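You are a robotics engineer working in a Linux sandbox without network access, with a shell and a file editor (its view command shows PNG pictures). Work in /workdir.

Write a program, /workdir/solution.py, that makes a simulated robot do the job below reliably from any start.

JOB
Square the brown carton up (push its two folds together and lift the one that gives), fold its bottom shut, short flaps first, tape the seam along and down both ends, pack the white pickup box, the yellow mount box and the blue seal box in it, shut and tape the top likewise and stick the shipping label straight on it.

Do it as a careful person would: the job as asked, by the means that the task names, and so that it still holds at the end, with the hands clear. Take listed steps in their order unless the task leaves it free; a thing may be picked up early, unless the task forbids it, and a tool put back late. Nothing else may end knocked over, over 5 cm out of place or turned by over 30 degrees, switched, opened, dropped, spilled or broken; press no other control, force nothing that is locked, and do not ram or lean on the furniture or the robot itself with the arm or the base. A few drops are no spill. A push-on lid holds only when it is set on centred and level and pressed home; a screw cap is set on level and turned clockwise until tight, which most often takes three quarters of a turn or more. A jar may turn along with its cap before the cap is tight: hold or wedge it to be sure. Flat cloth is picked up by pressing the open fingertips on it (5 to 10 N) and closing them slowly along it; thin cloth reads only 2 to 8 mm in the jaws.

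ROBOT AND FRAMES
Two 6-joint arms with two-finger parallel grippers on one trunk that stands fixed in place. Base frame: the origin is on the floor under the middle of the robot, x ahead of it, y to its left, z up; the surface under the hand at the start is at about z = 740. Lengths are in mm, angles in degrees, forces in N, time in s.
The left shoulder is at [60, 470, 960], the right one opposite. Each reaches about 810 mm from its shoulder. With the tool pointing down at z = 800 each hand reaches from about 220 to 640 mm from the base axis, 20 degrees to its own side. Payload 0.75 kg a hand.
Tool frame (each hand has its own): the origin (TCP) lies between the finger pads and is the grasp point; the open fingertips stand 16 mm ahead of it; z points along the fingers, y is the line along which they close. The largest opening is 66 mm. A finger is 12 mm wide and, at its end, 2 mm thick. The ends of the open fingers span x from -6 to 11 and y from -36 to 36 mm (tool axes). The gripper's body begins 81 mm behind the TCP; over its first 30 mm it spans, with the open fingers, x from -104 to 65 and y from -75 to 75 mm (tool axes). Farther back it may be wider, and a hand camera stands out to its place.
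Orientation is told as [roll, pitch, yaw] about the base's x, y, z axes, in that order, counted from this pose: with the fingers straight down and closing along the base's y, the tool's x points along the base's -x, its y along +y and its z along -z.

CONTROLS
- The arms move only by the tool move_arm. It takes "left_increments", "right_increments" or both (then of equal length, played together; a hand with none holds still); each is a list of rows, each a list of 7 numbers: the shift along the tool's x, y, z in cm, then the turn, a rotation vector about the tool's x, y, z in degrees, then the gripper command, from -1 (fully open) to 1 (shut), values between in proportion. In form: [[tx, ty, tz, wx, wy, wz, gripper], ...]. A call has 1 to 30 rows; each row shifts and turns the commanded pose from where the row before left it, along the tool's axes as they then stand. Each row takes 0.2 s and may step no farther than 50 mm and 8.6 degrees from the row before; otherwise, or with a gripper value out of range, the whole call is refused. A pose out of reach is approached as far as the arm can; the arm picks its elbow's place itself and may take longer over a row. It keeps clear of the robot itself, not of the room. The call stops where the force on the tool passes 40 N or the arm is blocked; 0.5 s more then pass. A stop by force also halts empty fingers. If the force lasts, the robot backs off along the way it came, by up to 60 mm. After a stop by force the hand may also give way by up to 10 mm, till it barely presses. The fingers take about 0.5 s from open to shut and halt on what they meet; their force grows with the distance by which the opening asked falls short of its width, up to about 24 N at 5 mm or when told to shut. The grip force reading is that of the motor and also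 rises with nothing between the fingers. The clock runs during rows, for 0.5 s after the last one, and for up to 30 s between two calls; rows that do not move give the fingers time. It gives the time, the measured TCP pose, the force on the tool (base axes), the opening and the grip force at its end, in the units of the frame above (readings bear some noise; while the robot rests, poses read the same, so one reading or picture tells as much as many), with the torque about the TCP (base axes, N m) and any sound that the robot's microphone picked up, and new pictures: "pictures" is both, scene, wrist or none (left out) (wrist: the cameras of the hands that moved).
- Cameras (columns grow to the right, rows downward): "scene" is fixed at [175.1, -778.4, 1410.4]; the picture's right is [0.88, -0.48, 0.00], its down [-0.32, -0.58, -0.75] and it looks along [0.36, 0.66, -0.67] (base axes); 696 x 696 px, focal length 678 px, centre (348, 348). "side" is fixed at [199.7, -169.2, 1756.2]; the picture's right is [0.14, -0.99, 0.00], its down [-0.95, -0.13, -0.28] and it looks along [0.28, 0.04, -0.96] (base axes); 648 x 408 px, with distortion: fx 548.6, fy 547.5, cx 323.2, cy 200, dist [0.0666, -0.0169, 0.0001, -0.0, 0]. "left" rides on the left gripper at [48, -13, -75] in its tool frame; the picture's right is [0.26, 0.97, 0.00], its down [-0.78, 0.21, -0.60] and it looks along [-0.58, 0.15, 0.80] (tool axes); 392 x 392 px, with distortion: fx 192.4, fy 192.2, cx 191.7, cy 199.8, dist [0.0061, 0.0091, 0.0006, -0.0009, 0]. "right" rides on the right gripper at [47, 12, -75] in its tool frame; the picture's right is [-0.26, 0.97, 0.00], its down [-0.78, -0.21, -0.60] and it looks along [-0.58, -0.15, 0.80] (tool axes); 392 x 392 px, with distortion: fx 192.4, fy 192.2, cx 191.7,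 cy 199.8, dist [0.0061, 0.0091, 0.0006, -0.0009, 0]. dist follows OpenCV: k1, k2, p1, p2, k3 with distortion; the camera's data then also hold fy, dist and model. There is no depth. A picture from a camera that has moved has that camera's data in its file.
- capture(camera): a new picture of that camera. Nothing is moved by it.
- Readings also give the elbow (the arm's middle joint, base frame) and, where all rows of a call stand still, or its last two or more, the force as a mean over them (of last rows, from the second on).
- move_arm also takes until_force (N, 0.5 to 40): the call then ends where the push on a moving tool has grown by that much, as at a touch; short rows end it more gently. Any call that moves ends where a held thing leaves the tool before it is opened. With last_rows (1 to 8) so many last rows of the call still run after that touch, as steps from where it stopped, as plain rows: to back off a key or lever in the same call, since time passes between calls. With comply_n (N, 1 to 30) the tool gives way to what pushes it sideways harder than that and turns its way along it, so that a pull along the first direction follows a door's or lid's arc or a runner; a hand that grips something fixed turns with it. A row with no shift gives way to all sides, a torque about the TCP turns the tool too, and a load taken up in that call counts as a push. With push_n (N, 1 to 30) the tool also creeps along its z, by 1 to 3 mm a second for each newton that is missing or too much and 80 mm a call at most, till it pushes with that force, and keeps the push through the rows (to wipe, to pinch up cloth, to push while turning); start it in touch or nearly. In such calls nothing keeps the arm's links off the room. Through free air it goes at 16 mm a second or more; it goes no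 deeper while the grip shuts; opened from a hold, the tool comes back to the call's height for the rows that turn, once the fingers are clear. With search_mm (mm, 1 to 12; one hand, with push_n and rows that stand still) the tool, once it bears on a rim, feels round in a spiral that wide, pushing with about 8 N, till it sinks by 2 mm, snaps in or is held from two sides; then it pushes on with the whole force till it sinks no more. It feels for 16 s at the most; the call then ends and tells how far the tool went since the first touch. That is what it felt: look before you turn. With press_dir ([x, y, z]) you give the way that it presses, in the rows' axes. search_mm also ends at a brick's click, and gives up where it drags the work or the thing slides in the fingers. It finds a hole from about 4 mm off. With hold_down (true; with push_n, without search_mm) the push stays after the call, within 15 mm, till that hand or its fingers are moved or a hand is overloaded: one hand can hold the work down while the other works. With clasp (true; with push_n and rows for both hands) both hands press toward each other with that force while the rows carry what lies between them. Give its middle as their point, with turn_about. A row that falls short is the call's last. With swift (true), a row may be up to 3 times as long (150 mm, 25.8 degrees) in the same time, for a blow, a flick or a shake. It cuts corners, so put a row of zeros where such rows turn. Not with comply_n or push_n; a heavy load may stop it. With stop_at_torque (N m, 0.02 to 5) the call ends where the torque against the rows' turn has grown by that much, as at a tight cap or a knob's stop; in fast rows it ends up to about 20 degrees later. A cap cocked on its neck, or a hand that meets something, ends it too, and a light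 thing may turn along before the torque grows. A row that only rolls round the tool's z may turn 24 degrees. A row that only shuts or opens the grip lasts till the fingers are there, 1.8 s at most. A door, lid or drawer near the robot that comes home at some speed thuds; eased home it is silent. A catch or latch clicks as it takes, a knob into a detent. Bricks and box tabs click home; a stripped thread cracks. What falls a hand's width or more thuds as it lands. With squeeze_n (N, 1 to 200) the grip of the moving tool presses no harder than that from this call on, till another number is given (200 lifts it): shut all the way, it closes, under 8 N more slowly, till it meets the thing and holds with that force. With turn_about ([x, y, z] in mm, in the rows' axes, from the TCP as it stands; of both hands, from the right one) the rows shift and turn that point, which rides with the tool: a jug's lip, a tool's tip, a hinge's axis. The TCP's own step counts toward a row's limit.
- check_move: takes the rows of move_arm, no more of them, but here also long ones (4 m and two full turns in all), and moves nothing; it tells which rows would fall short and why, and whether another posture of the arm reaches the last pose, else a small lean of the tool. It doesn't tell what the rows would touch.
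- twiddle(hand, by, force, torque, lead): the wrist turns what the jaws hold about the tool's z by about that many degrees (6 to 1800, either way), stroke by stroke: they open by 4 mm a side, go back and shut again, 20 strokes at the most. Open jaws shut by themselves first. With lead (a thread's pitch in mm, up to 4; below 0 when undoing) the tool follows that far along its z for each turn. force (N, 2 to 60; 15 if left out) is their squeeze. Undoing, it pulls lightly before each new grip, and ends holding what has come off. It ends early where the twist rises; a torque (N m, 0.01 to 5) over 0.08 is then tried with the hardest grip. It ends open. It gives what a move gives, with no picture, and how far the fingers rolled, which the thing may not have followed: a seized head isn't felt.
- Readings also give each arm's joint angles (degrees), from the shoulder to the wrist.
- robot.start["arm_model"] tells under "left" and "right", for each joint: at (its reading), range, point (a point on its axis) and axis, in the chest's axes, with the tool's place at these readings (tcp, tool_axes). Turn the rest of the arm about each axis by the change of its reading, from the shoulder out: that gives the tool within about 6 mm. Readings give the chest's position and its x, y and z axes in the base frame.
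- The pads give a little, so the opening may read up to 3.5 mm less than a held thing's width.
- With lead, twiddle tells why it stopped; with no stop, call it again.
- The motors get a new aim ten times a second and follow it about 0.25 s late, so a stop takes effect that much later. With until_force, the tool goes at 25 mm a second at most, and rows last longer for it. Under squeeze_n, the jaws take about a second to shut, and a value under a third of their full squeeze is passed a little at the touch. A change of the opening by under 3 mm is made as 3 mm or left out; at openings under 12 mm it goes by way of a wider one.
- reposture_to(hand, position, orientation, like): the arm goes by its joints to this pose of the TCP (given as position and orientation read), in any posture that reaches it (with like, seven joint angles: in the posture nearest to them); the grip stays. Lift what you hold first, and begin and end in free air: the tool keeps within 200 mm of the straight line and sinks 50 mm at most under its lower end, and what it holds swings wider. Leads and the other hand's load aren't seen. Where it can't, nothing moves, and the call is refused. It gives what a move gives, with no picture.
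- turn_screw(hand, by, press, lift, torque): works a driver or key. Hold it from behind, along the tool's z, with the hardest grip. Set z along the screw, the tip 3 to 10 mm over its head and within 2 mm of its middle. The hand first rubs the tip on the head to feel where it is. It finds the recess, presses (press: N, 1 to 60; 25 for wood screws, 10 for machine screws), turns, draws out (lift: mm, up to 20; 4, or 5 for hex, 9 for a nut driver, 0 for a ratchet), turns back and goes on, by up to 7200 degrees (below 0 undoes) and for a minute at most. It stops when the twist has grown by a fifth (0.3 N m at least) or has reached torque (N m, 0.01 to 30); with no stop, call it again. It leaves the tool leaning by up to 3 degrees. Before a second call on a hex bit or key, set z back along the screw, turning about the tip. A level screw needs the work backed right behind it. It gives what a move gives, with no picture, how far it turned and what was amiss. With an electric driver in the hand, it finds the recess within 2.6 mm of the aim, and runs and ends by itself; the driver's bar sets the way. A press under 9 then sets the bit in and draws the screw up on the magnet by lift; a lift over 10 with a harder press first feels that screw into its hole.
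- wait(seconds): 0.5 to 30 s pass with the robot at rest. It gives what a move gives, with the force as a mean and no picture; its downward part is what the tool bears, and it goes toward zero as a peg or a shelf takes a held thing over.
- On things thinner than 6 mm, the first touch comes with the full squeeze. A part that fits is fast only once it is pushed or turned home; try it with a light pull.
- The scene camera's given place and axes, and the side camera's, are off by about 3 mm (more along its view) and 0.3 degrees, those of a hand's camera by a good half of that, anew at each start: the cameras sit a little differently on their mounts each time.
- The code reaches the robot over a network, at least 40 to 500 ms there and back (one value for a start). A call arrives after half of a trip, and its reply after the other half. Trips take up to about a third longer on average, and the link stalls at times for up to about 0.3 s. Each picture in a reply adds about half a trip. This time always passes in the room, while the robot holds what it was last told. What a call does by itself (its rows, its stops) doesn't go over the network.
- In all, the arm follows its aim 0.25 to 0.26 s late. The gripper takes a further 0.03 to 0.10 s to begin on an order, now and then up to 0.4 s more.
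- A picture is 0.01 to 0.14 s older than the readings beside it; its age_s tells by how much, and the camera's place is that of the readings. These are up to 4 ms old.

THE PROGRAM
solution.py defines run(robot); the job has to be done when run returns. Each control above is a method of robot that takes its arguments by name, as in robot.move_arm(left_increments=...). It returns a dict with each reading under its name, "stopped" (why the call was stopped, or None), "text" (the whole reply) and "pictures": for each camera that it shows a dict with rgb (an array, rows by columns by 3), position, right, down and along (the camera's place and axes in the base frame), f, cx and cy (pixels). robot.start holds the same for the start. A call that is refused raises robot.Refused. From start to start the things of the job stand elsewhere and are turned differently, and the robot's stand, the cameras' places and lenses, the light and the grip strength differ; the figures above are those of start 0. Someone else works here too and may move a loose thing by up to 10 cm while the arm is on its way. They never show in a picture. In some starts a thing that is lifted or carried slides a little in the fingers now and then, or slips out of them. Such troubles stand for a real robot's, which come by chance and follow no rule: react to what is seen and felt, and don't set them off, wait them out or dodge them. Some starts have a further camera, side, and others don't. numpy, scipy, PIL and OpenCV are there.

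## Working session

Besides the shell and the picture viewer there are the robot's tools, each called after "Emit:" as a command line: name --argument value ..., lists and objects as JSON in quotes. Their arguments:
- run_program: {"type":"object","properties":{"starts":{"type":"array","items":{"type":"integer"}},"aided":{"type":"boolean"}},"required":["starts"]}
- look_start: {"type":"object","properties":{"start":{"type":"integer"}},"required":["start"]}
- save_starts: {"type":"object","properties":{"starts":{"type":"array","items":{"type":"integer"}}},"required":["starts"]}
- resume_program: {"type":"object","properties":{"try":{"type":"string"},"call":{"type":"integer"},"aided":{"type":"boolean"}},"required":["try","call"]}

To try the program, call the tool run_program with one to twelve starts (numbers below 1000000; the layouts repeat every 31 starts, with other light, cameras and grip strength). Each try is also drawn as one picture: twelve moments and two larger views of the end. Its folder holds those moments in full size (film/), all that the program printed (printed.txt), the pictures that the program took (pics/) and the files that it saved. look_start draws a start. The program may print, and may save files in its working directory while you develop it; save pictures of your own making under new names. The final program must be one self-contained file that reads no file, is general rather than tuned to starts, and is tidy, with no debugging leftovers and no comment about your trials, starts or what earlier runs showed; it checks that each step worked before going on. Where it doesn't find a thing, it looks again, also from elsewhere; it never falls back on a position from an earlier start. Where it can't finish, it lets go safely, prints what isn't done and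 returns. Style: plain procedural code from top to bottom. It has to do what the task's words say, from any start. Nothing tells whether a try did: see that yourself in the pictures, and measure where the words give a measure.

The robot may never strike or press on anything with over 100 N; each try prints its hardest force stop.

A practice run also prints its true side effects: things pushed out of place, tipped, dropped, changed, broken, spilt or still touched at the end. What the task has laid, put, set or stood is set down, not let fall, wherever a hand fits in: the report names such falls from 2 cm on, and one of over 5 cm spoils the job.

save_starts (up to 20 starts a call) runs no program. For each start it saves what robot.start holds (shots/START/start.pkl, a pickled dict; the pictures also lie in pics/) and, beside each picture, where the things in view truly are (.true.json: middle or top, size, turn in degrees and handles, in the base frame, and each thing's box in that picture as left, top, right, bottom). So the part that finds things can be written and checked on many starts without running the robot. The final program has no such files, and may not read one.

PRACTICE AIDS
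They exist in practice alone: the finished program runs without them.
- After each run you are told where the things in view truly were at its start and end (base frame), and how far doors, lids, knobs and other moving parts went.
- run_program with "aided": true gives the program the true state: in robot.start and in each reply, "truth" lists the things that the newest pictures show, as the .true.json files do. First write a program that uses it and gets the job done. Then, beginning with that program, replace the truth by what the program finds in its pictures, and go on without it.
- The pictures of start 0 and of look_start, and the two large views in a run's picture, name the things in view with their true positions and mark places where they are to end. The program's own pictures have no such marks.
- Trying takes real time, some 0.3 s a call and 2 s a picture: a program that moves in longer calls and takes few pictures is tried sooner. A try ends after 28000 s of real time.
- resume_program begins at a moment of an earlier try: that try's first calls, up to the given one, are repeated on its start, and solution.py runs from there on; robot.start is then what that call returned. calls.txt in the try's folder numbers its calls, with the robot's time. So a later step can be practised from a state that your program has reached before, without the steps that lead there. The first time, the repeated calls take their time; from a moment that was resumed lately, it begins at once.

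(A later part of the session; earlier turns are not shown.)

```bash
cd /workdir; sed -n 1165,1760p solution.py
```

```text
    raise Trouble(f"the {name} is not clearly seen")



# ---------------------------------------------------------------- picking up and putting down

GRIP_DEPTH = 21
GUN_HANDLE, GUN_GRIP = 22, np.array([-48.0, -20, 24])


def gun_hold(droop=40):
    """The gun's frame in the tool's; it is gripped at a slant, and can pivot between the pads."""
    return pose(orientation=ry(-droop) @ np.diag([1.0, -1, -1])) @ pose(-GUN_GRIP)


def holds_for(name):
    """The ways to hold a thing, each as its frame in the tool's frame."""
    if name == GUN:
        return [gun_hold()]
    length, width, height = BOXES[name]
    hold = pose((TIP[0] + (length - width) / 8, 0, TIP[2] - GRIP_DEPTH + height), DOWN)
    return [hold @ pose(orientation=rz(turn)) for turn in range(0, 360, 90 if length == width else 180)]


def grasp_room(name, side, frame, hold):
    tool = frame @ inverse(hold)
    return room_for([{side: tool}, {side: shifted(tool, 45 * Z)}], [name, "table"])


def over(side, tool, height):
    return eased(side, shifted(tool, height * Z))


def slide_free(name, side):
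    """Presses on a box that stands too close to something to be gripped, and drags it away."""
    frame, goal, (length, _, height) = things[name].frame, free_place(name, []), BOXES[name]
    if goal is None:
        raise Trouble(f"there is no free place for the {name}")
    shift = goal[:3, 3] - frame[:3, 3]

    def room(tool):
        return room_for([{side: shifted(tool, step)} for step in (45 * Z, 0 * Z, shift / 2, shift)], [name, "table"])

    jaws([side], 22)
    slants = [(0, 0), *((14, towards) for towards in range(0, 360, 90))]
    tools = [frame @ leaning(np.array([along * length, 0, height]), tilt, towards, towards + roll)
             for along, (tilt, towards), roll in product((0, -0.22, 0.22), slants, (90, 270, 0, 180))]
    tool = max(tools, key=lambda tool: min(room(tool), 8))
    if room(tool) < 1:
        raise Trouble(f"the {side} hand cannot get at the {name}")
    travel(side, over(side, tool, 70))
    go({side: shifted(tool, 12 * Z)}, step=12)
    move({side: pushing(side, tool, -6 * Z)}, step=6)
    aim = shift
    for _ in range(2):
        move({side: pushing(side, shifted(tool, aim), 3 * unit(shift) - 6 * Z)}, step=6)
        slid = (tool_now(side) - tool)[:3, 3] * (1, 1, 0)
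        aim = aim + np.clip(shift - slid, -20, 20)
    things[name].frame = shifted(frame, slid)
    move({side: shifted(tool_now(side), 15 * Z)}, {side: over(side, tool_now(side), 70)}, step=10)
    jaws([side], OPEN)


def handle_zones():
    """The room that the open fingers need at the handle of the lying gun."""
    frame = things[GUN].frame
    return [] if frame is None else [cuboid((-25, -42, -30), (30, 42, 25), frame @ inverse(gun_hold()))]


def clear_handle(side):
    """Moves any box that a finger would come down on at the gun's handle, and tells how wide the fingers may open."""
    opening = OPEN
    for name in BOXES:
        if things[name].frame is not None and gap_of(name, handle_zones()) < 30:
            inspect(name, side)
            if gap_of(name, handle_zones()) < 0:
                if free_place(name, work_zones()) is None:
                    opening = 40
                else:
                    move_away(name, side, work_zones())
    return opening


def pick(name, side, later=lambda hold: 999):
    """Takes a thing up; later(hold) tells how much room that hold leaves where the thing is to go."""
    thing, arm, last_place = things[name], arms[side], np.zeros(2)
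    width = GUN_HANDLE if name == GUN else BOXES[name][1]
    jaws([side], OPEN)
    for _ in range(6):
        inspect(name, side)
        opening = clear_handle(side) if name == GUN else OPEN
        hold = max(holds_for(name), key=lambda hold: min(grasp_room(name, side, thing.frame, hold), later(hold)))
        if name in BOXES and grasp_room(name, side, thing.frame, hold) < 3:
            slide_free(name, side)
            continue
        tool = thing.frame @ inverse(hold)
        travel(side, over(side, tool, 70))
        go({side: shifted(tool, (45 if name == GUN else 32) * Z)}, step=15)
        middle = thing.frame[:2, 3]
        frame = locate(name, [snapshot(side)], (middle - 200, middle + 200), 0.45)
        # Glare can hide it from here; then it is enough that it has stayed where it was at the last approach.
        if frame is None and norm(middle - last_place) < 8:
            frame = thing.frame
        last_place = middle
        if frame is not None and norm(frame[:2, 3] - middle) < 10:
            grasps = [frame @ inverse(other) for other in holds_for(name)]
            tool = min(grasps, key=lambda grasp: apart(grasp, tool, 1, 1))
            if opening < OPEN:
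                jaws([side], opening)
            go({side: shifted(tool, 25 * Z)}, step=10)
            lower(side, tool)
            if tool_now(side)[2, 3] < tool[2, 3] + 7:
                if grip([side], width, 200 if name == GUN else 10):
                    arm.held, arm.hold, arm.origin = name, hold, tool @ hold
                    arm.load, thing.frame = apply(hold, wire(thing.solids, 15)), None
                    if name == GUN and world.home_of_gun is None:
                        world.home_of_gun = arm.origin
                    move({side: over(side, tool, 60)}, step=10)
                    return
                jaws([side], OPEN)
        move({side: over(side, tool, 70)}, step=20)
    raise Trouble(f"the {name} could not be gripped")


def lower(side, tool):
    """Takes the hand straight to a pose near by, with the allowance for sag that its aim has now."""
    move({side: shifted(tool, tool_aimed(side)[:3, 3] - tool_now(side)[:3, 3])}, step=7)


def carry(name, side, use, later=lambda hold: 999):
    """Takes a thing up, unless it is in the hand, and uses it; where it slips out, takes it up again."""
    for tries_left in (2, 1, 0):
        try:
            if arms[side].held is None:
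                pick(name, side, later)
            return use()
        except Dropped as why:
            if not tries_left:
                raise
            say(f"Taking it up again: {why}.")
            withdraw([side], 50 * Z)


def let_go(side, opening=OPEN):
    arm = arms[side]
    things[arm.held].frame = on_table(*place_of(tool_now(side) @ arm.hold))
    arm.held = arm.load = None
    jaws([side], opening)


def put(side, frame):
    """Sets the held thing down on the table."""
    arm = arms[side]
    tool = frame @ inverse(arm.hold)
    travel(side, over(side, tool, 100))
    go({side: shifted(tool, (60 if arm.held == GUN else 20) * Z)}, step=15)
    move({side: tool}, step=8)
    if tool_now(side)[2, 3] > tool[2, 3] + 3:
        lower(side, shifted(tool, -2 * Z))
    let_go(side)
    move({side: shifted(tool, 35 * Z)}, {side: over(side, tool, 80)}, step=15)


def free_place(name, zones):
    """The nearest place for a thing that is on the table, out of the zones, and where a hand can get at it."""
    thing, side, solids = things[name], mover_of(name), obstacles([name, "table"])
    zones = zones if name == GUN else zones + handle_zones()
    x, y, yaw = place_of(thing.frame)
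    outline_of_thing, choice = wire(thing.solids, 25), []
    turns = range(-45, 46, 15) if name == GUN else (0, 45, 90, 135)
    for spot in product(range(270, 660, 20), range(-640, 641, 20), yaw + np.array(turns)):
        if 230 < norm(spot[:2] - SHOULDER[side][:2]) < 530 and inside_table(spot) > 45:
            choice.append((norm(np.subtract(spot, (x, y, yaw))), spot))
    for room, (_, spot) in product((28, 12), sorted(choice)):
        frame = on_table(*spot)
        points = apply(frame, outline_of_thing)
        if (gap(points, solids) > room and gap(points, zones) > room - 10
                and min(map(inside_table, footprint(frame, thing.solids))) > 10
                and max(grasp_room(name, side, frame, hold) for hold in holds_for(name)) > room / 2):
            return frame
    return None


def mover_of(name):
    return LEFT if name == GUN else side_of(things[name].frame[:2, 3] + (0, 100))


def in_the_way(zones):
    return [name for name in (GUN, *BOXES) if gap_of(name, zones) < 0]


def gap_of(name, zones):
    return gap(apply(things[name].frame, wire(things[name].solids, 15)), zones)


def move_away(name, side, zones):
    frame = free_place(name, zones)
    if frame is None:
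        raise Trouble(f"there is no free place for the {name}")
    carry(name, side, lambda: put(side, frame), lambda hold: grasp_room(name, side, frame, hold))


def clear(zones):
    """Moves the boxes and the gun that are in the zones out of them."""
    for name in in_the_way(zones):
        rest(OTHER[mover_of(name)])
        move_away(name, mover_of(name), zones)


# ---------------------------------------------------------------- erecting the carton

ACROSS = -90.0  # the carton's yaw when its long walls face the robot


def carton_views():
    carton, views = things[CARTON], []
    middle = carton.frame[:3, 3]
    for side in sorted(SIDES, key=lambda side: -np.abs(joints_aimed(side) - REST).max()):
        tilt = 15 if carton.skew < 15 else 45
        views.append(look_at(side, middle, tilt, bearing(middle - SHOULDER[side]), 290, -10))
        rest(side)
    return views


def overlap(views, state):
    """The share of the carton's picture in that state, and of the brown round it, that is both; glare is left out."""
    both = either = 0
    for view in views:
        shape = paint(view, camera_of(view), corners(solids_of(state)))
        seen = (cv2.dilate(shape, np.ones((41, 41), np.uint8)) > 0) & (view.hidden == 0)
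        seen &= view.colour.min(2) < 220
        if world.label == "laid":
            seen &= white(view) < 0.7
        card, shape = brown(view)[seen] > 0.3, shape[seen] > 0
        both, either = both + (card & shape).sum(), either + (card | shape).sum()
    return both / max(either, 3000)


def moved(state, shift):
    return SimpleNamespace(**{**vars(state), "place": state.place + shift})


def fit_carton(views, state):
    """Fits the carton's place, skew and bent flaps to the views, from a state on; gives the merit and the new state."""
    bent = [flap for flap, angle in state.flaps.items() if angle < 75]

    def fitted(values):
        flaps = {**state.flaps, **dict(zip(bent, values[4:]))}
        return SimpleNamespace(place=values[:3], upright=state.upright, skew=values[3], flaps=flaps)

    values, support, _ = fit_shape(views, brown, lambda values: solids_of(fitted(values)),
                                   [*state.place, state.skew, *map(state.flaps.get, bent)],
                                   np.array([15, 15, 5, 3 if state.upright else 8] + [6] * len(bent)))
    return overlap(views, fitted(values)) + support / 4, fitted(values)


def measure_carton(in_doubt=False):
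    """Finds the carton anew with both hands' cameras, in the state that it should be in, or else in another one."""
    carton, views = things[CARTON], carton_views()
    states = [carton_state(), *carton.others]

    def best(starts):
        results = [fit_carton(views, start) for start in starts]
        return max(results, key=lambda result: result[0] + 0.03 * (result[1].upright == carton.upright))

    def sought(state):
        shifts = product(range(-90, 91, 30), range(-90, 91, 30), range(-40, 41, 20))
        return max((moved(state, shift) for shift in shifts), key=lambda start: overlap(views[:2], start))

    merit, state = best(states if in_doubt else states[:1])
    if merit < 1.04:
        merit, state = best([*states, *map(sought, states)])
    if merit < 0.96:
        views += second_survey()
        evidence, points = from_above(views, lambda view: 2 * brown(view) - 0.5, TABLE + 80, WORKSPACE, 8)
        place, _ = best_place(evidence, points, oblong(LONG, SHORT, 40), 180, state.place[2] + np.arange(-90, 90, 10))
        states += [moved(other, place - other.place) for other in states]
        merit, state = best([state, *states, *map(sought, states)])
    if merit < 0.9:
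        raise Trouble("the carton is not as expected")
    carton.upright, carton.skew, carton.flaps = state.upright, max(state.skew, FLAT), state.flaps
    carton.others, world.doubtful = [], []
    set_carton(state.place)


def pressing_flat(place, sides, lead):
    """Open fingertips on the flat carton; the hands stand side by side when it has turned by `lead` more."""
    frame, spacing = on_table(*place) @ pose(orientation=rz(lead)), 98 * (len(sides) - 1)
    tools = {side: leaning((SIGN[side] * spacing, -spacing / 4, 3.4 * CARD), 0, 90 + 20 * SIGN[side]) for side in sides}
    return {side: eased(side, frame @ tool) for side, tool in tools.items()}


def drag(start, end, sides, lead):
    """Slides the flat carton over the table under the pressing fingertips."""
    stage = pressing_flat(start, sides, lead)
    jaws(sides, OPEN)
    bring({side: over(side, tool, 45) for side, tool in stage.items()})
    go(raised(stage, 12), step=12)
    lags = {side: (tool_aimed(side)[:3, 3] - tool_now(side)[:3, 3]) * (1, 1, 0) for side in sides}
    count = int(max(norm((end - start)[:2]) / 25, abs(end[2] - start[2]) / 10)) + 1
    for share in (0, *shares(count), 1, 1):
        stage = pressing_flat(start + (end - start) * share, sides, lead)
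        move({side: pushing(side, shifted(stage[side], lags[side]), -5.5 * Z) for side in sides}, step=9)
        for side in sides:
            lag = lags[side] + 0.7 * (apply(stage[side], TIP) - apply(tool_now(side), TIP)) * (1, 1, 0)
            lags[side] = lag / max(1, norm(lag) / 45)
    move({side: pushing(side, tool_now(side), -4 * Z) for side in sides}, step=12)
    move({side: over(side, tool_now(side), 50) for side in sides}, step=15)
    set_carton(end)


def next_drag(start, goal):
    """The stroke that takes the flat carton nearest to its goal, of those that have room."""
    solids, edges, choice = obstacles([CARTON, "table", "stand"]), wire(FLAT_SHAPE[::3] + FLAT_SHAPE[1::3], 40), []
    turn = np.clip(goal[2] - start[2], -35, 35)
    for along, sideways, turning, sides in product((1, 0.5, 0), (1, 0.5, 0), (1, 0.5, 0), (SIDES, [RIGHT], [LEFT])):
        end = start + np.array([along, sideways, 0]) * (goal - start) + (0, 0, turning * turn)
        if (len(sides) == 2 or not turning) and norm((end - start) * (1, 1, 4)) > 8:
            choice.append((norm((goal - end) * (1, 1, 4)) + 20 * (len(sides) == 1), end, sides))
    for _, end, sides in sorted(choice, key=lambda entry: entry[0]):
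        places, lead = np.linspace(start, end, 4), ACROSS - (start[2] + end[2]) / 2
        stages = [pressing_flat(place, sides, lead) for place in places]
        if (max(abs(tool[2, 2] + 1) for stage in stages for tool in stage.values()) < 1 - cos(12)
                and min(gap(apply(on_table(*place), edges), solids) for place in places[1:]) > 3
                and room_for(stages, [CARTON, "table"]) > 10):
            return end, sides, lead
    raise Trouble("the flat carton cannot be slid into place")


def slide_into_place():
    for _ in range(9):
        measure_carton()
        start = place_of(things[CARTON].frame)
        start[2] = ACROSS + wrap(start[2] - ACROSS)
        if (np.abs(world.flat_place - start) < (12, 15, 5)).all():
            return
        drag(start, *next_drag(start, world.flat_place))
    raise Trouble("the flat carton does not follow the fingers")


def left_fold(place, skew):
    """The frame on the table under the fold at the left end of the front wall."""
    return on_table(*place) @ pose(-(LONG + SHORT * cos(skew)) / 2 * X)


def at_left_fold(fold, x, z):
    return fold @ leaning((x - 3, 0, z), 50, 0, 90, at=TIP - 2 * Y)


def at_right_fold(fold, x, z):
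    return fold @ leaning((x + 8.5, -world.dodge, z), 46, 180 - world.dodge, at=TIP_EDGE)


def push_folds_together(force):
    """Squeezes the flat carton between its folds, lifts the right one and swings it up, sliding it to the middle."""
    fold, width = left_fold(place_of(things[CARTON].frame), FLAT), LONG + SHORT
    slide, floor = np.clip(fold[1, 3] - 85, 0, 120), dict.fromkeys(SIDES, 0)

    def apart_by(out, z):
        return {LEFT: at_left_fold(fold, -out, z), RIGHT: at_right_fold(fold, width + out, z)}

    def squeeze(x, z, push, press=0, slid=0):
        """Gives the distance between the fingertips that this leads to."""
        left = at_left_fold(fold, slid, floor[LEFT] + 5 * (slid > 0))
        right = at_right_fold(fold, x + slid, floor[RIGHT] + z)
        move({LEFT: pushing(LEFT, left, push * fold[:3, 0] + (2 * fold[:3, 0] if slid > 0 else -2.5 * Z)),
              RIGHT: pushing(RIGHT, right, -push * fold[:3, 0] - press * Z)}, step=6)
        tips = [apply(inverse(fold) @ tool_now(side), TIP) for side in SIDES]
        return norm(tips[1] - tips[0])

    def swing_up(skew, push):
        return squeeze(LONG + SHORT * cos(skew), SHORT * sin(skew) - 8, push, slid=slide * max(skew - 45, 0) / 52)

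    jaws(SIDES, 0)
    bring(apart_by(15, 70))
    go(apart_by(10, 12))
    stage = apart_by(7, 0)
    move({side: pushing(side, stage[side], -6 * Z) for side in SIDES}, step=4)
    floor = {side: tool_now(side)[2, 3] - stage[side][2, 3] for side in SIDES}
    for push in (force, force + 3):
        for out, part in ((7, 0), (0, 0.25), (0, 0.6), (0, 1)):
            span = squeeze(width + 2 * out, 0, part * push, 2.5, -out)
        squeeze(width, 5, push)
        squeeze(width, 15, push)
        for skew, part in ((14, 0.75), (22, 0.5), (32, 0.3)):
            given = span - swing_up(skew, part * push)
        if given > 5:
            break
        squeeze(width, 10, 8)
    if 5 < given < 24:
        for skew, push in ((45, 4), (48, 4), (60, 3), (75, 2), (88, 2), (97, 2)):
            swing_up(skew, push)
        away = (15, 150), (45, 165), (60, 200)
        move(*({RIGHT: at_right_fold(fold, slide + LONG + out, z)} for out, z in away), step=6)
        things[CARTON].skew = 38.0
        set_carton(place_of(fold @ pose((slide + (LONG + SHORT * cos(38)) / 2) * X)))
    else:
        move({side: tool_now(side) for side in SIDES}, step=6)
        withdraw([RIGHT], 70 * Z + 20 * fold[:3, 0])
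    withdraw([LEFT], 22 * Z - 20 * fold[:3, 0])
    withdraw([LEFT], 95 * Z - 50 * fold[:3, 0])


def overbend():
    """Swings the walls well past square, so that they spring back to square."""
    carton = things[CARTON]
    fold, start = left_fold(place_of(carton.frame), carton.skew), min(carton.skew, 85)

    def fork(skew, tilt=18, inward=58, lift=0, push=0, press=0):
        corner = np.array([LONG + 6 + SHORT * cos(skew) - inward, 0, 2 * CARD + SHORT * sin(skew) + lift])
        tool = fold @ leaning(corner, tilt, 180, 90, at=np.array([0, OPEN / 2 + 1, TIP[2]]))
        return {RIGHT: pushing(RIGHT, eased(RIGHT, tool), -push * fold[:3, 0] - press * Z)}

    jaws([LEFT], 0)
    jaws([RIGHT], OPEN)
    bring({LEFT: at_left_fold(fold, -35, 40), **fork(start, 32, 35, 60)})
    go({LEFT: at_left_fold(fold, -12, 10)})
    move({LEFT: pushing(LEFT, at_left_fold(fold, -4, 2), 2 * fold[:3, 0])}, step=5)
    move(fork(start, 32, 35, 8), step=8)
    move(*(fork(skew, 32, 50, 5, 3) for skew in np.linspace(start + 2, 90, 6)), step=8)
    move(fork(92, push=3, press=7), step=8)
    move({LEFT: at_left_fold(fold, -30, 15)}, {LEFT: at_left_fold(fold, -150, 200)}, step=20)
    rest(LEFT)
    there, back = ((110, 18), (125, 15), (139, 11)), ((135, 14, 12), (120, 24, 16), (100, 30, 20), (80, 30, 25))
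    move(*(fork(skew, tilt, 58 - (skew - 90) / 5, push=2, press=6) for skew, tilt in there), step=8)
    move(*(fork(skew, tilt, 50, lift) for skew, tilt, lift in back), step=8)
    withdraw([RIGHT], 90 * Z + 50 * fold[:3, 0])
    carton.skew = 85.0
    set_carton(place_of(fold @ pose((LONG + SHORT * cos(85)) / 2 * X)))


def square_up():
    carton = things[CARTON]
    for force in (22, 22, 23, 24, 24, 24):
        if carton.skew > 64:
            return
        if carton.skew < 15:
            slide_into_place()
        foresee(*({"skew": skew} for skew in (FLAT, 20, 55, 75)))
        if carton.skew < 15:
            push_folds_together(force)
        else:
            overbend()
        measure_carton(in_doubt=True)
    raise Trouble("the carton does not stay square")


def stand_up():
    """Takes the lying carton by the short flaps of its open end, pulls it square and stands it on its far end."""
    carton = things[CARTON]
    if carton.upright:
        return
    square_up()
    start = carton.frame
    end = carton_frame((*world.spot, ACROSS), True, carton.solids)
    edge = np.array([0, end[2, 3] - TABLE, -SHORT / 2 - CARD])

    def pinch(frame, tilt=45, back=0, skew=91):
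        wall = np.array([cos(skew), 0, sin(skew)])
        way = sin(tilt) * Y - cos(tilt) * wall
        middle = OPEN_END * (HINGE["left"] + FLAP - 15) * Y - 5 * wall - back * way
        return {side: frame @ aimed(middle + SIGN[side] * (LONG / 2 * X + CARD / 2 * np.cross(Y, wall)), way,
                                    np.cross(wall, Y), PAD) for side in SIDES}

    def tipped(angle):
        return end @ turned(rx(angle), edge)

    def carried(share):
        frame = blend(start, tipped(25), share)
        frame = shifted(frame, (TABLE - apply(frame, edge)[2] + min(15, 60 * share)) * Z)
        return pinch(frame, skew=np.interp(share, (0, 0.5), (carton.skew, 91)))

    foresee({"upright": True, "skew": 89.0, "place": place_of(end)})
    jaws(SIDES, 36)
    bring(raised(pinch(start, 45, 75, carton.skew), 50))
    move(pinch(start, 45, 75, carton.skew))
    go(pinch(start, 45, 35, carton.skew))
    go(pinch(start, 45, 0, carton.skew), step=12)
    if not grip(SIDES, CARD, 10):
        raise Trouble("a short flap is not between the fingers")
    move(*map(carried, shares(12)), step=20, turn=8)
    move(pinch(tipped(25)), step=8)
    jaws(SIDES, 0, 3)
    move(*(raised(pinch(tipped(angle), 70 - angle), -5) for angle in (16, 8, 0)), step=8, pause=2)
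    jaws(SIDES, 33)
    move({side: eased(side, shifted(tool, (-10, 0, 45)), 2) for side, tool in pinch(end, 85).items()})
    carton.upright, carton.skew = True, 89.0
    set_carton(place_of(end))
    measure_carton()
    if not carton.upright:
        raise Trouble("the carton does not stand")


# ---------------------------------------------------------------- turning the carton and shutting its flaps

SLANTED = -135.0  # the carton's yaw for taping
FRONT, BACK = ("front", OPEN_END), ("back", OPEN_END)
SHORT_FLAPS = ("left", OPEN_END), ("right", OPEN_END)


def seam_frame(frame=None):
    """The frame on the open end of the standing carton, level with the hinges; x runs along the seam to the left."""
    return (things[CARTON].frame if frame is None else frame) @ pose(OPEN_END * HINGE["front"] * Y, rx(90) @ rz(180))


def bend(flaps):
    things[CARTON].flaps.update(flaps)
    set_carton()


def swing(goal):
    """Slides the standing carton to an x, y and yaw, with the fingers astride two opposite upright edges."""
    carton = things[CARTON]
    start = place_of(carton.frame)
    start[2] = goal[2] + wrap(start[2] - goal[2])
    corner = np.array([LONG + SHORT * cos(carton.skew), SHORT * sin(carton.skew), 0]) / 2 + (CARD, CARD, 0)
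    squeeze, at = 1 + 2 * (is_shut(OPEN_END) + is_shut(FAR_END)) + len(world.packed), TIP - 6 * X

    def finger(side, share, lean, out, push=0):
        frame, inward = on_table(*start + (goal - start) * share) @ pose(62 * Z, rz(180)), SIGN[side] * unit((1, 1, 0))
        tool = frame @ aimed((21 - out) * inward - SIGN[side] * corner, cos(lean) * inward - sin(lean) * Z,
                             np.cross(Z, inward), at)
        return pushing(side, eased(side, tool, 8), SIGN[side] * push * frame[:3, :3] @ unit(corner), at)

    def astride(share, out=0, push=0):
        return {side: finger(side, share, leans[side], out, push) for side in SIDES}

    def room(side, lean):
        return min(20, room_for([{side: finger(side, share, lean, 45)} for share in (0, 1)], [CARTON]))

    leans = {side: max(choice, key=lambda lean: room(side, lean))
             for side, choice in ((LEFT, (34, 42, 26)), (RIGHT, (56, 48)))}
    foresee({"place": goal})
    jaws(SIDES, 42)
    bring({side: over(side, tool, 50) for side, tool in astride(0, 45).items()}, *map(astride, np.linspace(0, 1, 7)))
    go(astride(0, 35), astride(0, 14), step=15)
    move(astride(0), astride(0, push=squeeze), step=6)
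    count = int(norm((goal - start) * (1, 1, 3)) / 15) + 1
    move(*(astride(share, push=squeeze) for share in shares(count)), step=15, pause=2)
    move(astride(1), astride(1, 35), step=8)
    withdraw(SIDES, 60 * Z)
    set_carton(goal)
    measure_carton()


def turn_to(yaw, spot=None):
    goal = np.array([*(world.spot if spot is None else spot), yaw])
    for attempt in range(4):
        if (np.abs(wrap(goal - place_of(things[CARTON].frame))) < np.array([25, 18, 6]) + 2 * attempt).all():
            return
        swing(goal)
    raise Trouble("the carton does not follow the hands")


def on_short_flap(angle, y, reach=50, off=0):
    """A point on the outside of the left short flap, in the seam's frame."""
    return apply(pose((LONG / 2, y, -CARD), ry(-angle)), (4.5 + off, 0, reach))


def on_long_flap(way, x, angle, reach, off=0):
    """A point on the outside of the front (way 1) or back flap, in the seam's frame, and the flap's inward normal."""
    flap = pose((x, way * SHORT / 2, 0), rx(way * angle))
    return apply(flap, (0, way * (4.5 + off), reach)), -way * flap[:3, 1]


def straddle(point, tilt, roll=0, press=0):
    """The front fingertips are at the point, mirrored for the right hand; rolling raises the other fingers."""
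    stage, seam = {}, seam_frame()
    for side in SIDES:
        way = SIGN[side]
        orientation = axes((way * sin(tilt), 0, -cos(tilt)), -way * Y) @ rz(-way * roll)
        finger = np.array([0, -way * (arms[side].jaws / 2 + 1), TIP[2]])
        tool = seam @ pose(point * (-way, 1, 1) - orientation @ finger, orientation)
        stage[side] = pushing(side, tool, -press * Z, finger)
    return stage


def fold_short_flaps():
    """Folds both short flaps in, beyond level; they spring half way back."""
    def centred(angle, off=0):
        return straddle(on_short_flap(angle, OPEN / 2 + 1, 58 if angle < 25 else 55, off),
                        np.clip(84 - angle, 45, 64 if is_shut(FAR_END) else 84))

    for _ in range(3):
        start = min(things[CARTON].flaps.get(flap, 0) for flap in SHORT_FLAPS)
        if start > 35:
            return
        turn_to(ACROSS)
        foresee_flaps(*(dict(zip(SHORT_FLAPS, angles)) for angles in product((start, 52.0), repeat=2)))
        jaws(SIDES, OPEN)
        bring(centred(start, 40))
        go(centred(start, 12), step=20)
        move(*map(centred, np.linspace(start, 110, 23)), step=8)
        move(*map(centred, (90, 60, 40)), raised(centred(40), 50))
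        bend(dict.fromkeys(SHORT_FLAPS, 52.0))
        measure_carton()
```

```bash
cd /workdir; sed -n 1760,2060p solution.py
```

```text
        measure_carton()
    raise Trouble("the short flaps do not stay bent")


def start_back_flap():
    """Bends the back flap over the short ones, far enough for it to keep them down.

    It jams against short flaps that stand up. So one finger of each hand keeps a short flap down,
    while the hand rolls about that finger and the other one shuts on the back flap.
    """
    def on_short(angle, roll=0, press=0, y=-23):
        return straddle(on_short_flap(angle, y, 30), 54, roll, press)

    turn_to(ACROSS)
    wide = -23 + FLAP * sin(min(things[CARTON].flaps.get(BACK, 0), 0))
    foresee_flaps({BACK: 15.0}, {**dict.fromkeys(SHORT_FLAPS, 85.0), BACK: 32.0})
    jaws(SIDES, OPEN)
    bring(raised(on_short(30, y=wide), 70))
    go(raised(on_short(30, y=wide), 5), on_short(30), step=15)
    move(*(on_short(angle, 0, (angle - 30) / 6) for angle in range(40, 91, 10)), step=8)
    move(*(on_short(92, roll, 13) for roll in range(10, 71, 10)), step=10, turn=2.6)
    for opening, press in ((56, 13), (46, 13), (36, 13), (28, 13), (22, 13), (40, 10), (OPEN, 5)):
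        for arm in arms.values():
            arm.jaws = opening
        move(on_short(92, 70, press))
    stage = on_short(85, 70)
    move(stage, *({side: tool @ pose(-back * Z) for side, tool in stage.items()} for back in (20, 70)), step=12)
    bend({**dict.fromkeys(SHORT_FLAPS, 85.0), BACK: 32.0})
    measure_carton()
    if things[CARTON].flaps.get(BACK, 0) < 26:
        raise Trouble("the back flap does not stay bent")


def pinch_front_flap():
    """Takes the upright front flap with the left hand, and gives that hand's pose in the seam's frame."""
    seam, angle = seam_frame(), things[CARTON].flaps.get(FRONT, 0)
    hold = pose(SHORT / 2 * Y, rx(angle)) @ aimed(np.array([-35, CARD / 2, 55]), (-0.1, -0.1, -1), -Y, PAD)
    jaws([LEFT], 46)
    travel(LEFT, eased(LEFT, seam @ hold @ pose(-55 * Z), 4))
    go({LEFT: eased(LEFT, seam @ hold @ pose(-35 * Z), 4)})
    move({LEFT: seam @ hold}, step=12)
    if not grip([LEFT], CARD, 15):
        raise Trouble("the front flap is not between the fingers")
    return hold


def fork_at(seam, point, towards=55, tilt=45, finger=0):
    return seam @ leaning(np.array(point, float), tilt, towards, at=TIP_EDGE + finger * Y)


def shut_long_flaps():
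    """Turns the carton for taping and folds its long flaps; the right hand stays on them."""
    carton = things[CARTON]
    pinched = carton.flaps.get(FRONT, 0) < 20
    if world.packed or not pinched:
        turn_to(SLANTED)
    elif norm(carton.frame[:2, 3] - world.spot) > 35:
        turn_to(ACROSS)
    rest(RIGHT)
    foresee({"place": np.array([*world.spot, SLANTED])})
    if pinched:
        hold, start = pinch_front_flap(), seam_frame()
        if not world.packed:
            set_carton((*world.spot, SLANTED))
            move(*({LEFT: shifted(blend(start, seam_frame(), share) @ hold, 6 * Z)} for share in np.linspace(0, 1, 10)),
                 {LEFT: shifted(seam_frame() @ hold, -4 * Z)}, turn=4, step=12)
        set_carton(place_of(tool_now(LEFT) @ inverse(hold) @ pose(orientation=rz(180))))
    seam = seam_frame()
    foresee_flaps({BACK: 45.0}, {BACK: 45.0, FRONT: 20.0}, {BACK: 45.0, FRONT: 45.0})

    def back_flap(angle, off=0, push=0, brace=0):
        point, inward = on_long_flap(-1, 25, angle, 55, off)
        force = seam[:3, :3] @ (push * inward + brace * Y)
        return {RIGHT: pushing(RIGHT, fork_at(seam, point, finger=OPEN / 2), force)}

    def front_flap(angle, off=0, push=0, reach=64):
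        point, inward = on_long_flap(1, -15, angle, reach, off)
        return {LEFT: pushing(LEFT, seam @ leaning(point, 52, -90, at=TIP[2] * Z), push * seam[:3, :3] @ inward)}

    start = carton.flaps[BACK] - 2
    jaws([RIGHT], OPEN)
    travel(RIGHT, over(RIGHT, back_flap(start, 25)[RIGHT], 35))
    go(back_flap(start, 15))
    move(*(back_flap(angle, push=min(6, (angle - start) / 5)) for angle in np.linspace(start, 85, 7)),
         back_flap(90, push=17), step=10, turn=3)
    if not near(back_flap(90), 18):
        raise Trouble("the back flap does not go down")
    bend({BACK: 90.0})
    start = carton.flaps.get(FRONT, 0)
    if pinched:
        jaws([LEFT], 33)
        withdraw([LEFT], -50 * tool_aimed(LEFT)[:3, 2])
    jaws([LEFT], 0)
    travel(LEFT, over(LEFT, front_flap(start, 25)[LEFT], 40))
    go(front_flap(start, 10), step=15)
    move(*({**front_flap(angle, push=6), **back_flap(90, push=17, brace=6 * cos(angle))}
           for angle in np.linspace(start, 60, 6)[1:]), step=7, turn=3)
    move({**front_flap(75, push=6, reach=58), **back_flap(90, push=13)},
         {**front_flap(90, push=12, reach=52), **back_flap(90, push=13)}, step=8, turn=3)
    bend({FRONT: 90.0})
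    heights = [apply(inverse(seam) @ tool_now(side), TIP) for side in SIDES]
    if max(height[2] for height in heights) > 20:
        raise Trouble("the long flaps do not go down")
    move({RIGHT: fork_at(seam, (55, -39, 8))}, {RIGHT: pushing(RIGHT, fork_at(seam, (55, 0, 8)), 3 * seam[:3, 1])},
         {RIGHT: pushing(RIGHT, fork_at(seam, (55, 0, CARD)), -14 * Z)}, step=8)
    move(*({LEFT: seam @ leaning(np.array(point), 52, -90)} for point in ((-15, 26, 20), (-25, 90, 60))), step=15)


def hold_shut_carton():
    turn_to(SLANTED)
    foresee_flaps({BACK: 45.0, FRONT: 45.0})
    seam = seam_frame()
    jaws([RIGHT], OPEN)
    travel(RIGHT, fork_at(seam, (55, 0, 60)))
    go({RIGHT: fork_at(seam, (55, 0, 20))})
    move({RIGHT: pushing(RIGHT, fork_at(seam, (55, 0, CARD)), -14 * Z)}, step=8)


# ---------------------------------------------------------------- taping

END = LONG / 2 + CARD  # from the carton's middle to the outside of an end wall


def gun_at(seam, point, lean):
    """The gun with its roller at this point of the seam's frame, and its handle leading by `lean`."""
    orientation = np.column_stack([-Z, -X, Y]) @ rz(lean)
    return seam @ pose(point - orientation @ ROLLER, orientation)


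def run_tape():
    """Rolls the gun up the near end, along the seam and down the far end, and cuts the tape off there.

    A push across the gun twists its handle between the pads, which shows as a wider opening of the fingers.
    So the gun stays nearly upright along the seam, and leans only for the far end.
    """
    seam, arm, lag, sounds, openings = seam_frame(), arms[LEFT], np.zeros(3), [], []
    on_wall, on_top, holding = (0, 1, 1), (1, 1, 0), tool_now(RIGHT)

    def aim(point, lean, force=(0, 0, 0)):
        tool = gun_at(seam, point + lag, lean) @ inverse(arm.hold)
        return pushing(LEFT, tool, seam[:3, :3] @ force, apply(arm.hold, ROLLER))

    def room_at(point, lean):
        joints = joints_for(LEFT, gun_at(seam, np.array(point), lean) @ inverse(arm.hold), joints_aimed(LEFT))
        return -99 if joints is None else min(4 * margin(joints), clearance(LEFT, [joints], obstacles([CARTON])))

    def roll(point, lean=0, force=(0, 0, 0), free=(1, 1, 1), until=None, step=10):
        """Steers the roller to the point; what it falls short in the free directions is added to the next aims."""
        for _ in range(5):
            sounds.append(move({LEFT: aim(point, lean, force)}, step=step, turn=4))
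            openings.append(arm.opening)
            twist = 4.4 * (arm.opening - min(openings)) * np.sign(force[0]) * (free == on_wall)
            reached = apply(inverse(seam) @ tool_now(LEFT) @ arm.hold @ turned(rz(twist), GUN_GRIP), ROLLER)
            miss = (point - reached) * free
            lag[:] = np.clip(lag + 0.7 * np.clip(miss, -15, 15), -25, 25)
            if until is None or until(*reached):
                break
        else:
            if norm(miss) > 10:
                raise Trouble("the roller does not follow the carton")
        return reached

    def approach():
        """The gun droops between the pads; pushing its roller against the front wall sets it to a known slant."""
        arm.hold, lag[:] = gun_hold(39), 0
        if not near({RIGHT: holding}, 15):
            raise Trouble("the right hand has left the flaps")
        travel(LEFT, aim((10, 195, 20), 0))
        roll((10, 190, -45), until=lambda x, y, z: abs(z + 45) < 5)
        roll((10, 109, -45), until=lambda x, y, z: y < 111, step=6)
        roll((0, 125, -40))
        roll((-60, 115, 40))
        roll((-160, 0, 40), 6, step=15)
        roll((-155, 0, -35), 6, step=15)
        roll((-145, 0, -52), 6, until=lambda x, y, z: abs(y) < 3 and abs(z + 52) < 7, step=15)

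    carry(GUN, LEFT, approach)
    wall, unheard = roll((-END - ROLLER_RADIUS, 0, -52), 6, 4.5 * X, on_wall)[0], {-30, -8}
    for push in (5.5, 7, 8.5):
        for z, more in ((-30, 0), (-8, 0.8)):
            roll((wall, 0, z), 6, (push + more) * X, on_wall, lambda x, y, reached: reached > z - 7)
            unheard -= {z} if "rip" in sounds[-1] else set()
        if not unheard or push > 8:
            break
        roll((wall, 0, -52), 6, 4 * X, on_wall)
    roll((wall, 0, 16), 3, 1.5 * X, on_wall, lambda x, y, z: z > 12 or x > wall + 12, step=6)
    for ahead in wall + np.array([25, 35, 45]):
        lag[0] = 0
        roll((ahead, 0, 31), until=lambda x, y, z: x > ahead - 3 and z > 26, step=6)
        lag[2] = 0
        for _ in range(2):
            past, _, top = roll((ahead + 2, 0, 15.5), 0, X - 12 * Z, on_top)
        if past > wall + 19 and top > 8:
            break
        lag[0] = 0
        roll((wall - 8, 0, 31), step=6)
    else:
        raise Trouble("the roller does not get over the near edge")

    withdraw([RIGHT], 50 * Z)
    withdraw([RIGHT], seam[:3, :3] @ (-90, -110, 30))
    for x, lean in ((-30, 6), (30, 12), (84, 16)):
        if roll((x, 0, top), lean, 2 * X - 12 * Z, (0.5, 0.5, 0))[2] < top - 15:
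            raise Trouble("the roller has left the top")
    move({RIGHT: fork_at(seam, (-65, -10, 50), 20, 40)})
    go({RIGHT: fork_at(seam, (-65, -10, 20), 20, 40)})
    move({RIGHT: pushing(RIGHT, fork_at(seam, (-65, -10, CARD), 20, 40), -18 * Z)}, step=8)

    wall = END + ROLLER_RADIUS
    level = max(range(70, 88, 2), key=lambda lean: lean + 9 * min(room_at((wall, 0, -52), lean) - 12, 0))
    roll((92, 0, top), 30, -5 * Z, (0.5, 1, 0))
    roll((96, 0, top), 62, -4 * Z, (0.5, 1, 0))
    roll((wall - 8, 0, top), level - 8, X - 5 * Z, on_top, lambda x, y, z: x > wall - 12)
    for out in (3, 8, 12, 16):
        if roll((wall + out, 0, max(-12, 12 - 3 * out)), level, -Z, on_top, step=6)[2] < -3:
            break
    lag[0], since = 0, len(sounds)
    wall = roll((wall, 0, -12), level, -5 * X, on_wall, step=6)[0]
    for push in (6, 8):
        roll((wall, 0, -30), level, -push * X, on_wall)
        roll((wall, 0, -52), level, -(push + 1) * X, on_wall, lambda x, y, z: z < -48)
        if "rip" in "".join(sounds[since + 1:]) or push > 7:
            break
        roll((wall, 0, -8), level, -push * X, on_wall, lambda x, y, z: z > -14)
    roll((wall + 12, 0, -50), 65, -X, on_wall)
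    roll((wall + 40, 0, -45), 40, free=on_wall)
    roll((wall + 60, 0, top + 30), 35, step=20)
    withdraw([RIGHT], 70 * Z)
    arm.hold = gun_hold()


def seam_shows(view, end):
    """Whether the view shows the dark line of a bare seam just before this end."""
    across = apply(seam_frame(), [[(end * x, y, CARD) for x in (98, 102)] for y in range(-12, 13)])
    pixels = project(view, camera_of(view), across)[0]
    shade = sample(view.red, pixels)
    line = np.minimum(shade[:-8], shade[8:]) - shade[4:-4]
    return line.max() > 0.15 and not sample(view.hidden, pixels, 0, 1).any()


def tape_is_whole():
    """Looks at the seam from both ends and from above; on both sides of it, tape differs in colour from the card."""
    turn_to(ACROSS)
    seam = seam_frame()
    path = [((x, 0, CARD), Z) for x in range(-100, 101, 10)]
    path += [((end * END, 0, -z), end * X) for end in (-1, 1) for z in (12, 20, 28, 36)]
    points, normals = (np.array(part, float) for part in zip(*path))
    contrast, bare = np.full((2, len(points)), np.nan), False
    for side in SIDES:
        end = -SIGN[side]
        for x, tilt in ((END, 50), (END / 3, 15)):
            view = look_at(side, apply(seam, end * x * X), tilt, bearing(-end * seam[:3, 0]), 170, 0)
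            camera = camera_of(view)
            spots = points + np.multiply.outer([(-9, 9), (-44, 44)], Y)[:, :, None]
            pixels, sight = project(view, camera, apply(seam, spots))[0], apply(inverse(seam), camera[:3, 3]) - points
            seen = (sight * normals).sum(1) > 0.25 * np.linalg.norm(sight, axis=1)
            tape, card = np.stack([sample(colour, pixels) for colour in (view.red, view.green, view.blue)], -1)
            seen = seen & ~sample(view.hidden, pixels, 0, 1).any(0)
            contrast = np.fmax(contrast, np.where(seen, np.linalg.norm(tape - card, axis=2), np.nan))
            bare |= seam_shows(view, end)
        rest(side)
    return not bare and (contrast < 0.1).any(0).sum() < 2


def shut_and_tape():
    for _ in range(3):
        if not is_shut(OPEN_END):
            if things[CARTON].flaps.get(BACK, 0) < 26:
                fold_short_flaps()
                start_back_flap()
            shut_long_flaps()
        elif tape_is_whole():
            return
        else:
            hold_shut_carton()
        run_tape()
        bend(dict.fromkeys(SHORT_FLAPS, 90.0))
        stand = arms[LEFT].origin
        carry(GUN, LEFT, lambda: put(LEFT, stand))
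        measure_carton(in_doubt=True)
    if not is_shut(OPEN_END):
        raise Trouble("no tape holds the flaps")
    if not tape_is_whole():
        world.flaws.append(f"the tape on the {'top' if world.packed else 'bottom'} seems to have a gap")


# ---------------------------------------------------------------- turning the carton over and packing it

# Each box's place in the seam's frame.
SLOTS = {"white box": (-44, 29), "yellow box": (-50, -29), "blue box": (55, 0)}


def tip_over():
    """Rolls the carton between both hands onto its side, with its open flaps towards the robot."""
    carton = things[CARTON]
    turn_to(ACROSS)
    start = carton.frame @ pose(orientation=rx(90) @ rz(180))
    lifted = pose((world.spot[0] + 10, start[1, 3], TABLE + 185), rz(90))
    end = pose((world.spot[0] + 45, start[1, 3], TABLE + SHORT / 2 + CARD), rz(90) @ rx(90))

    def hands(frame, out=0, push=0):
```

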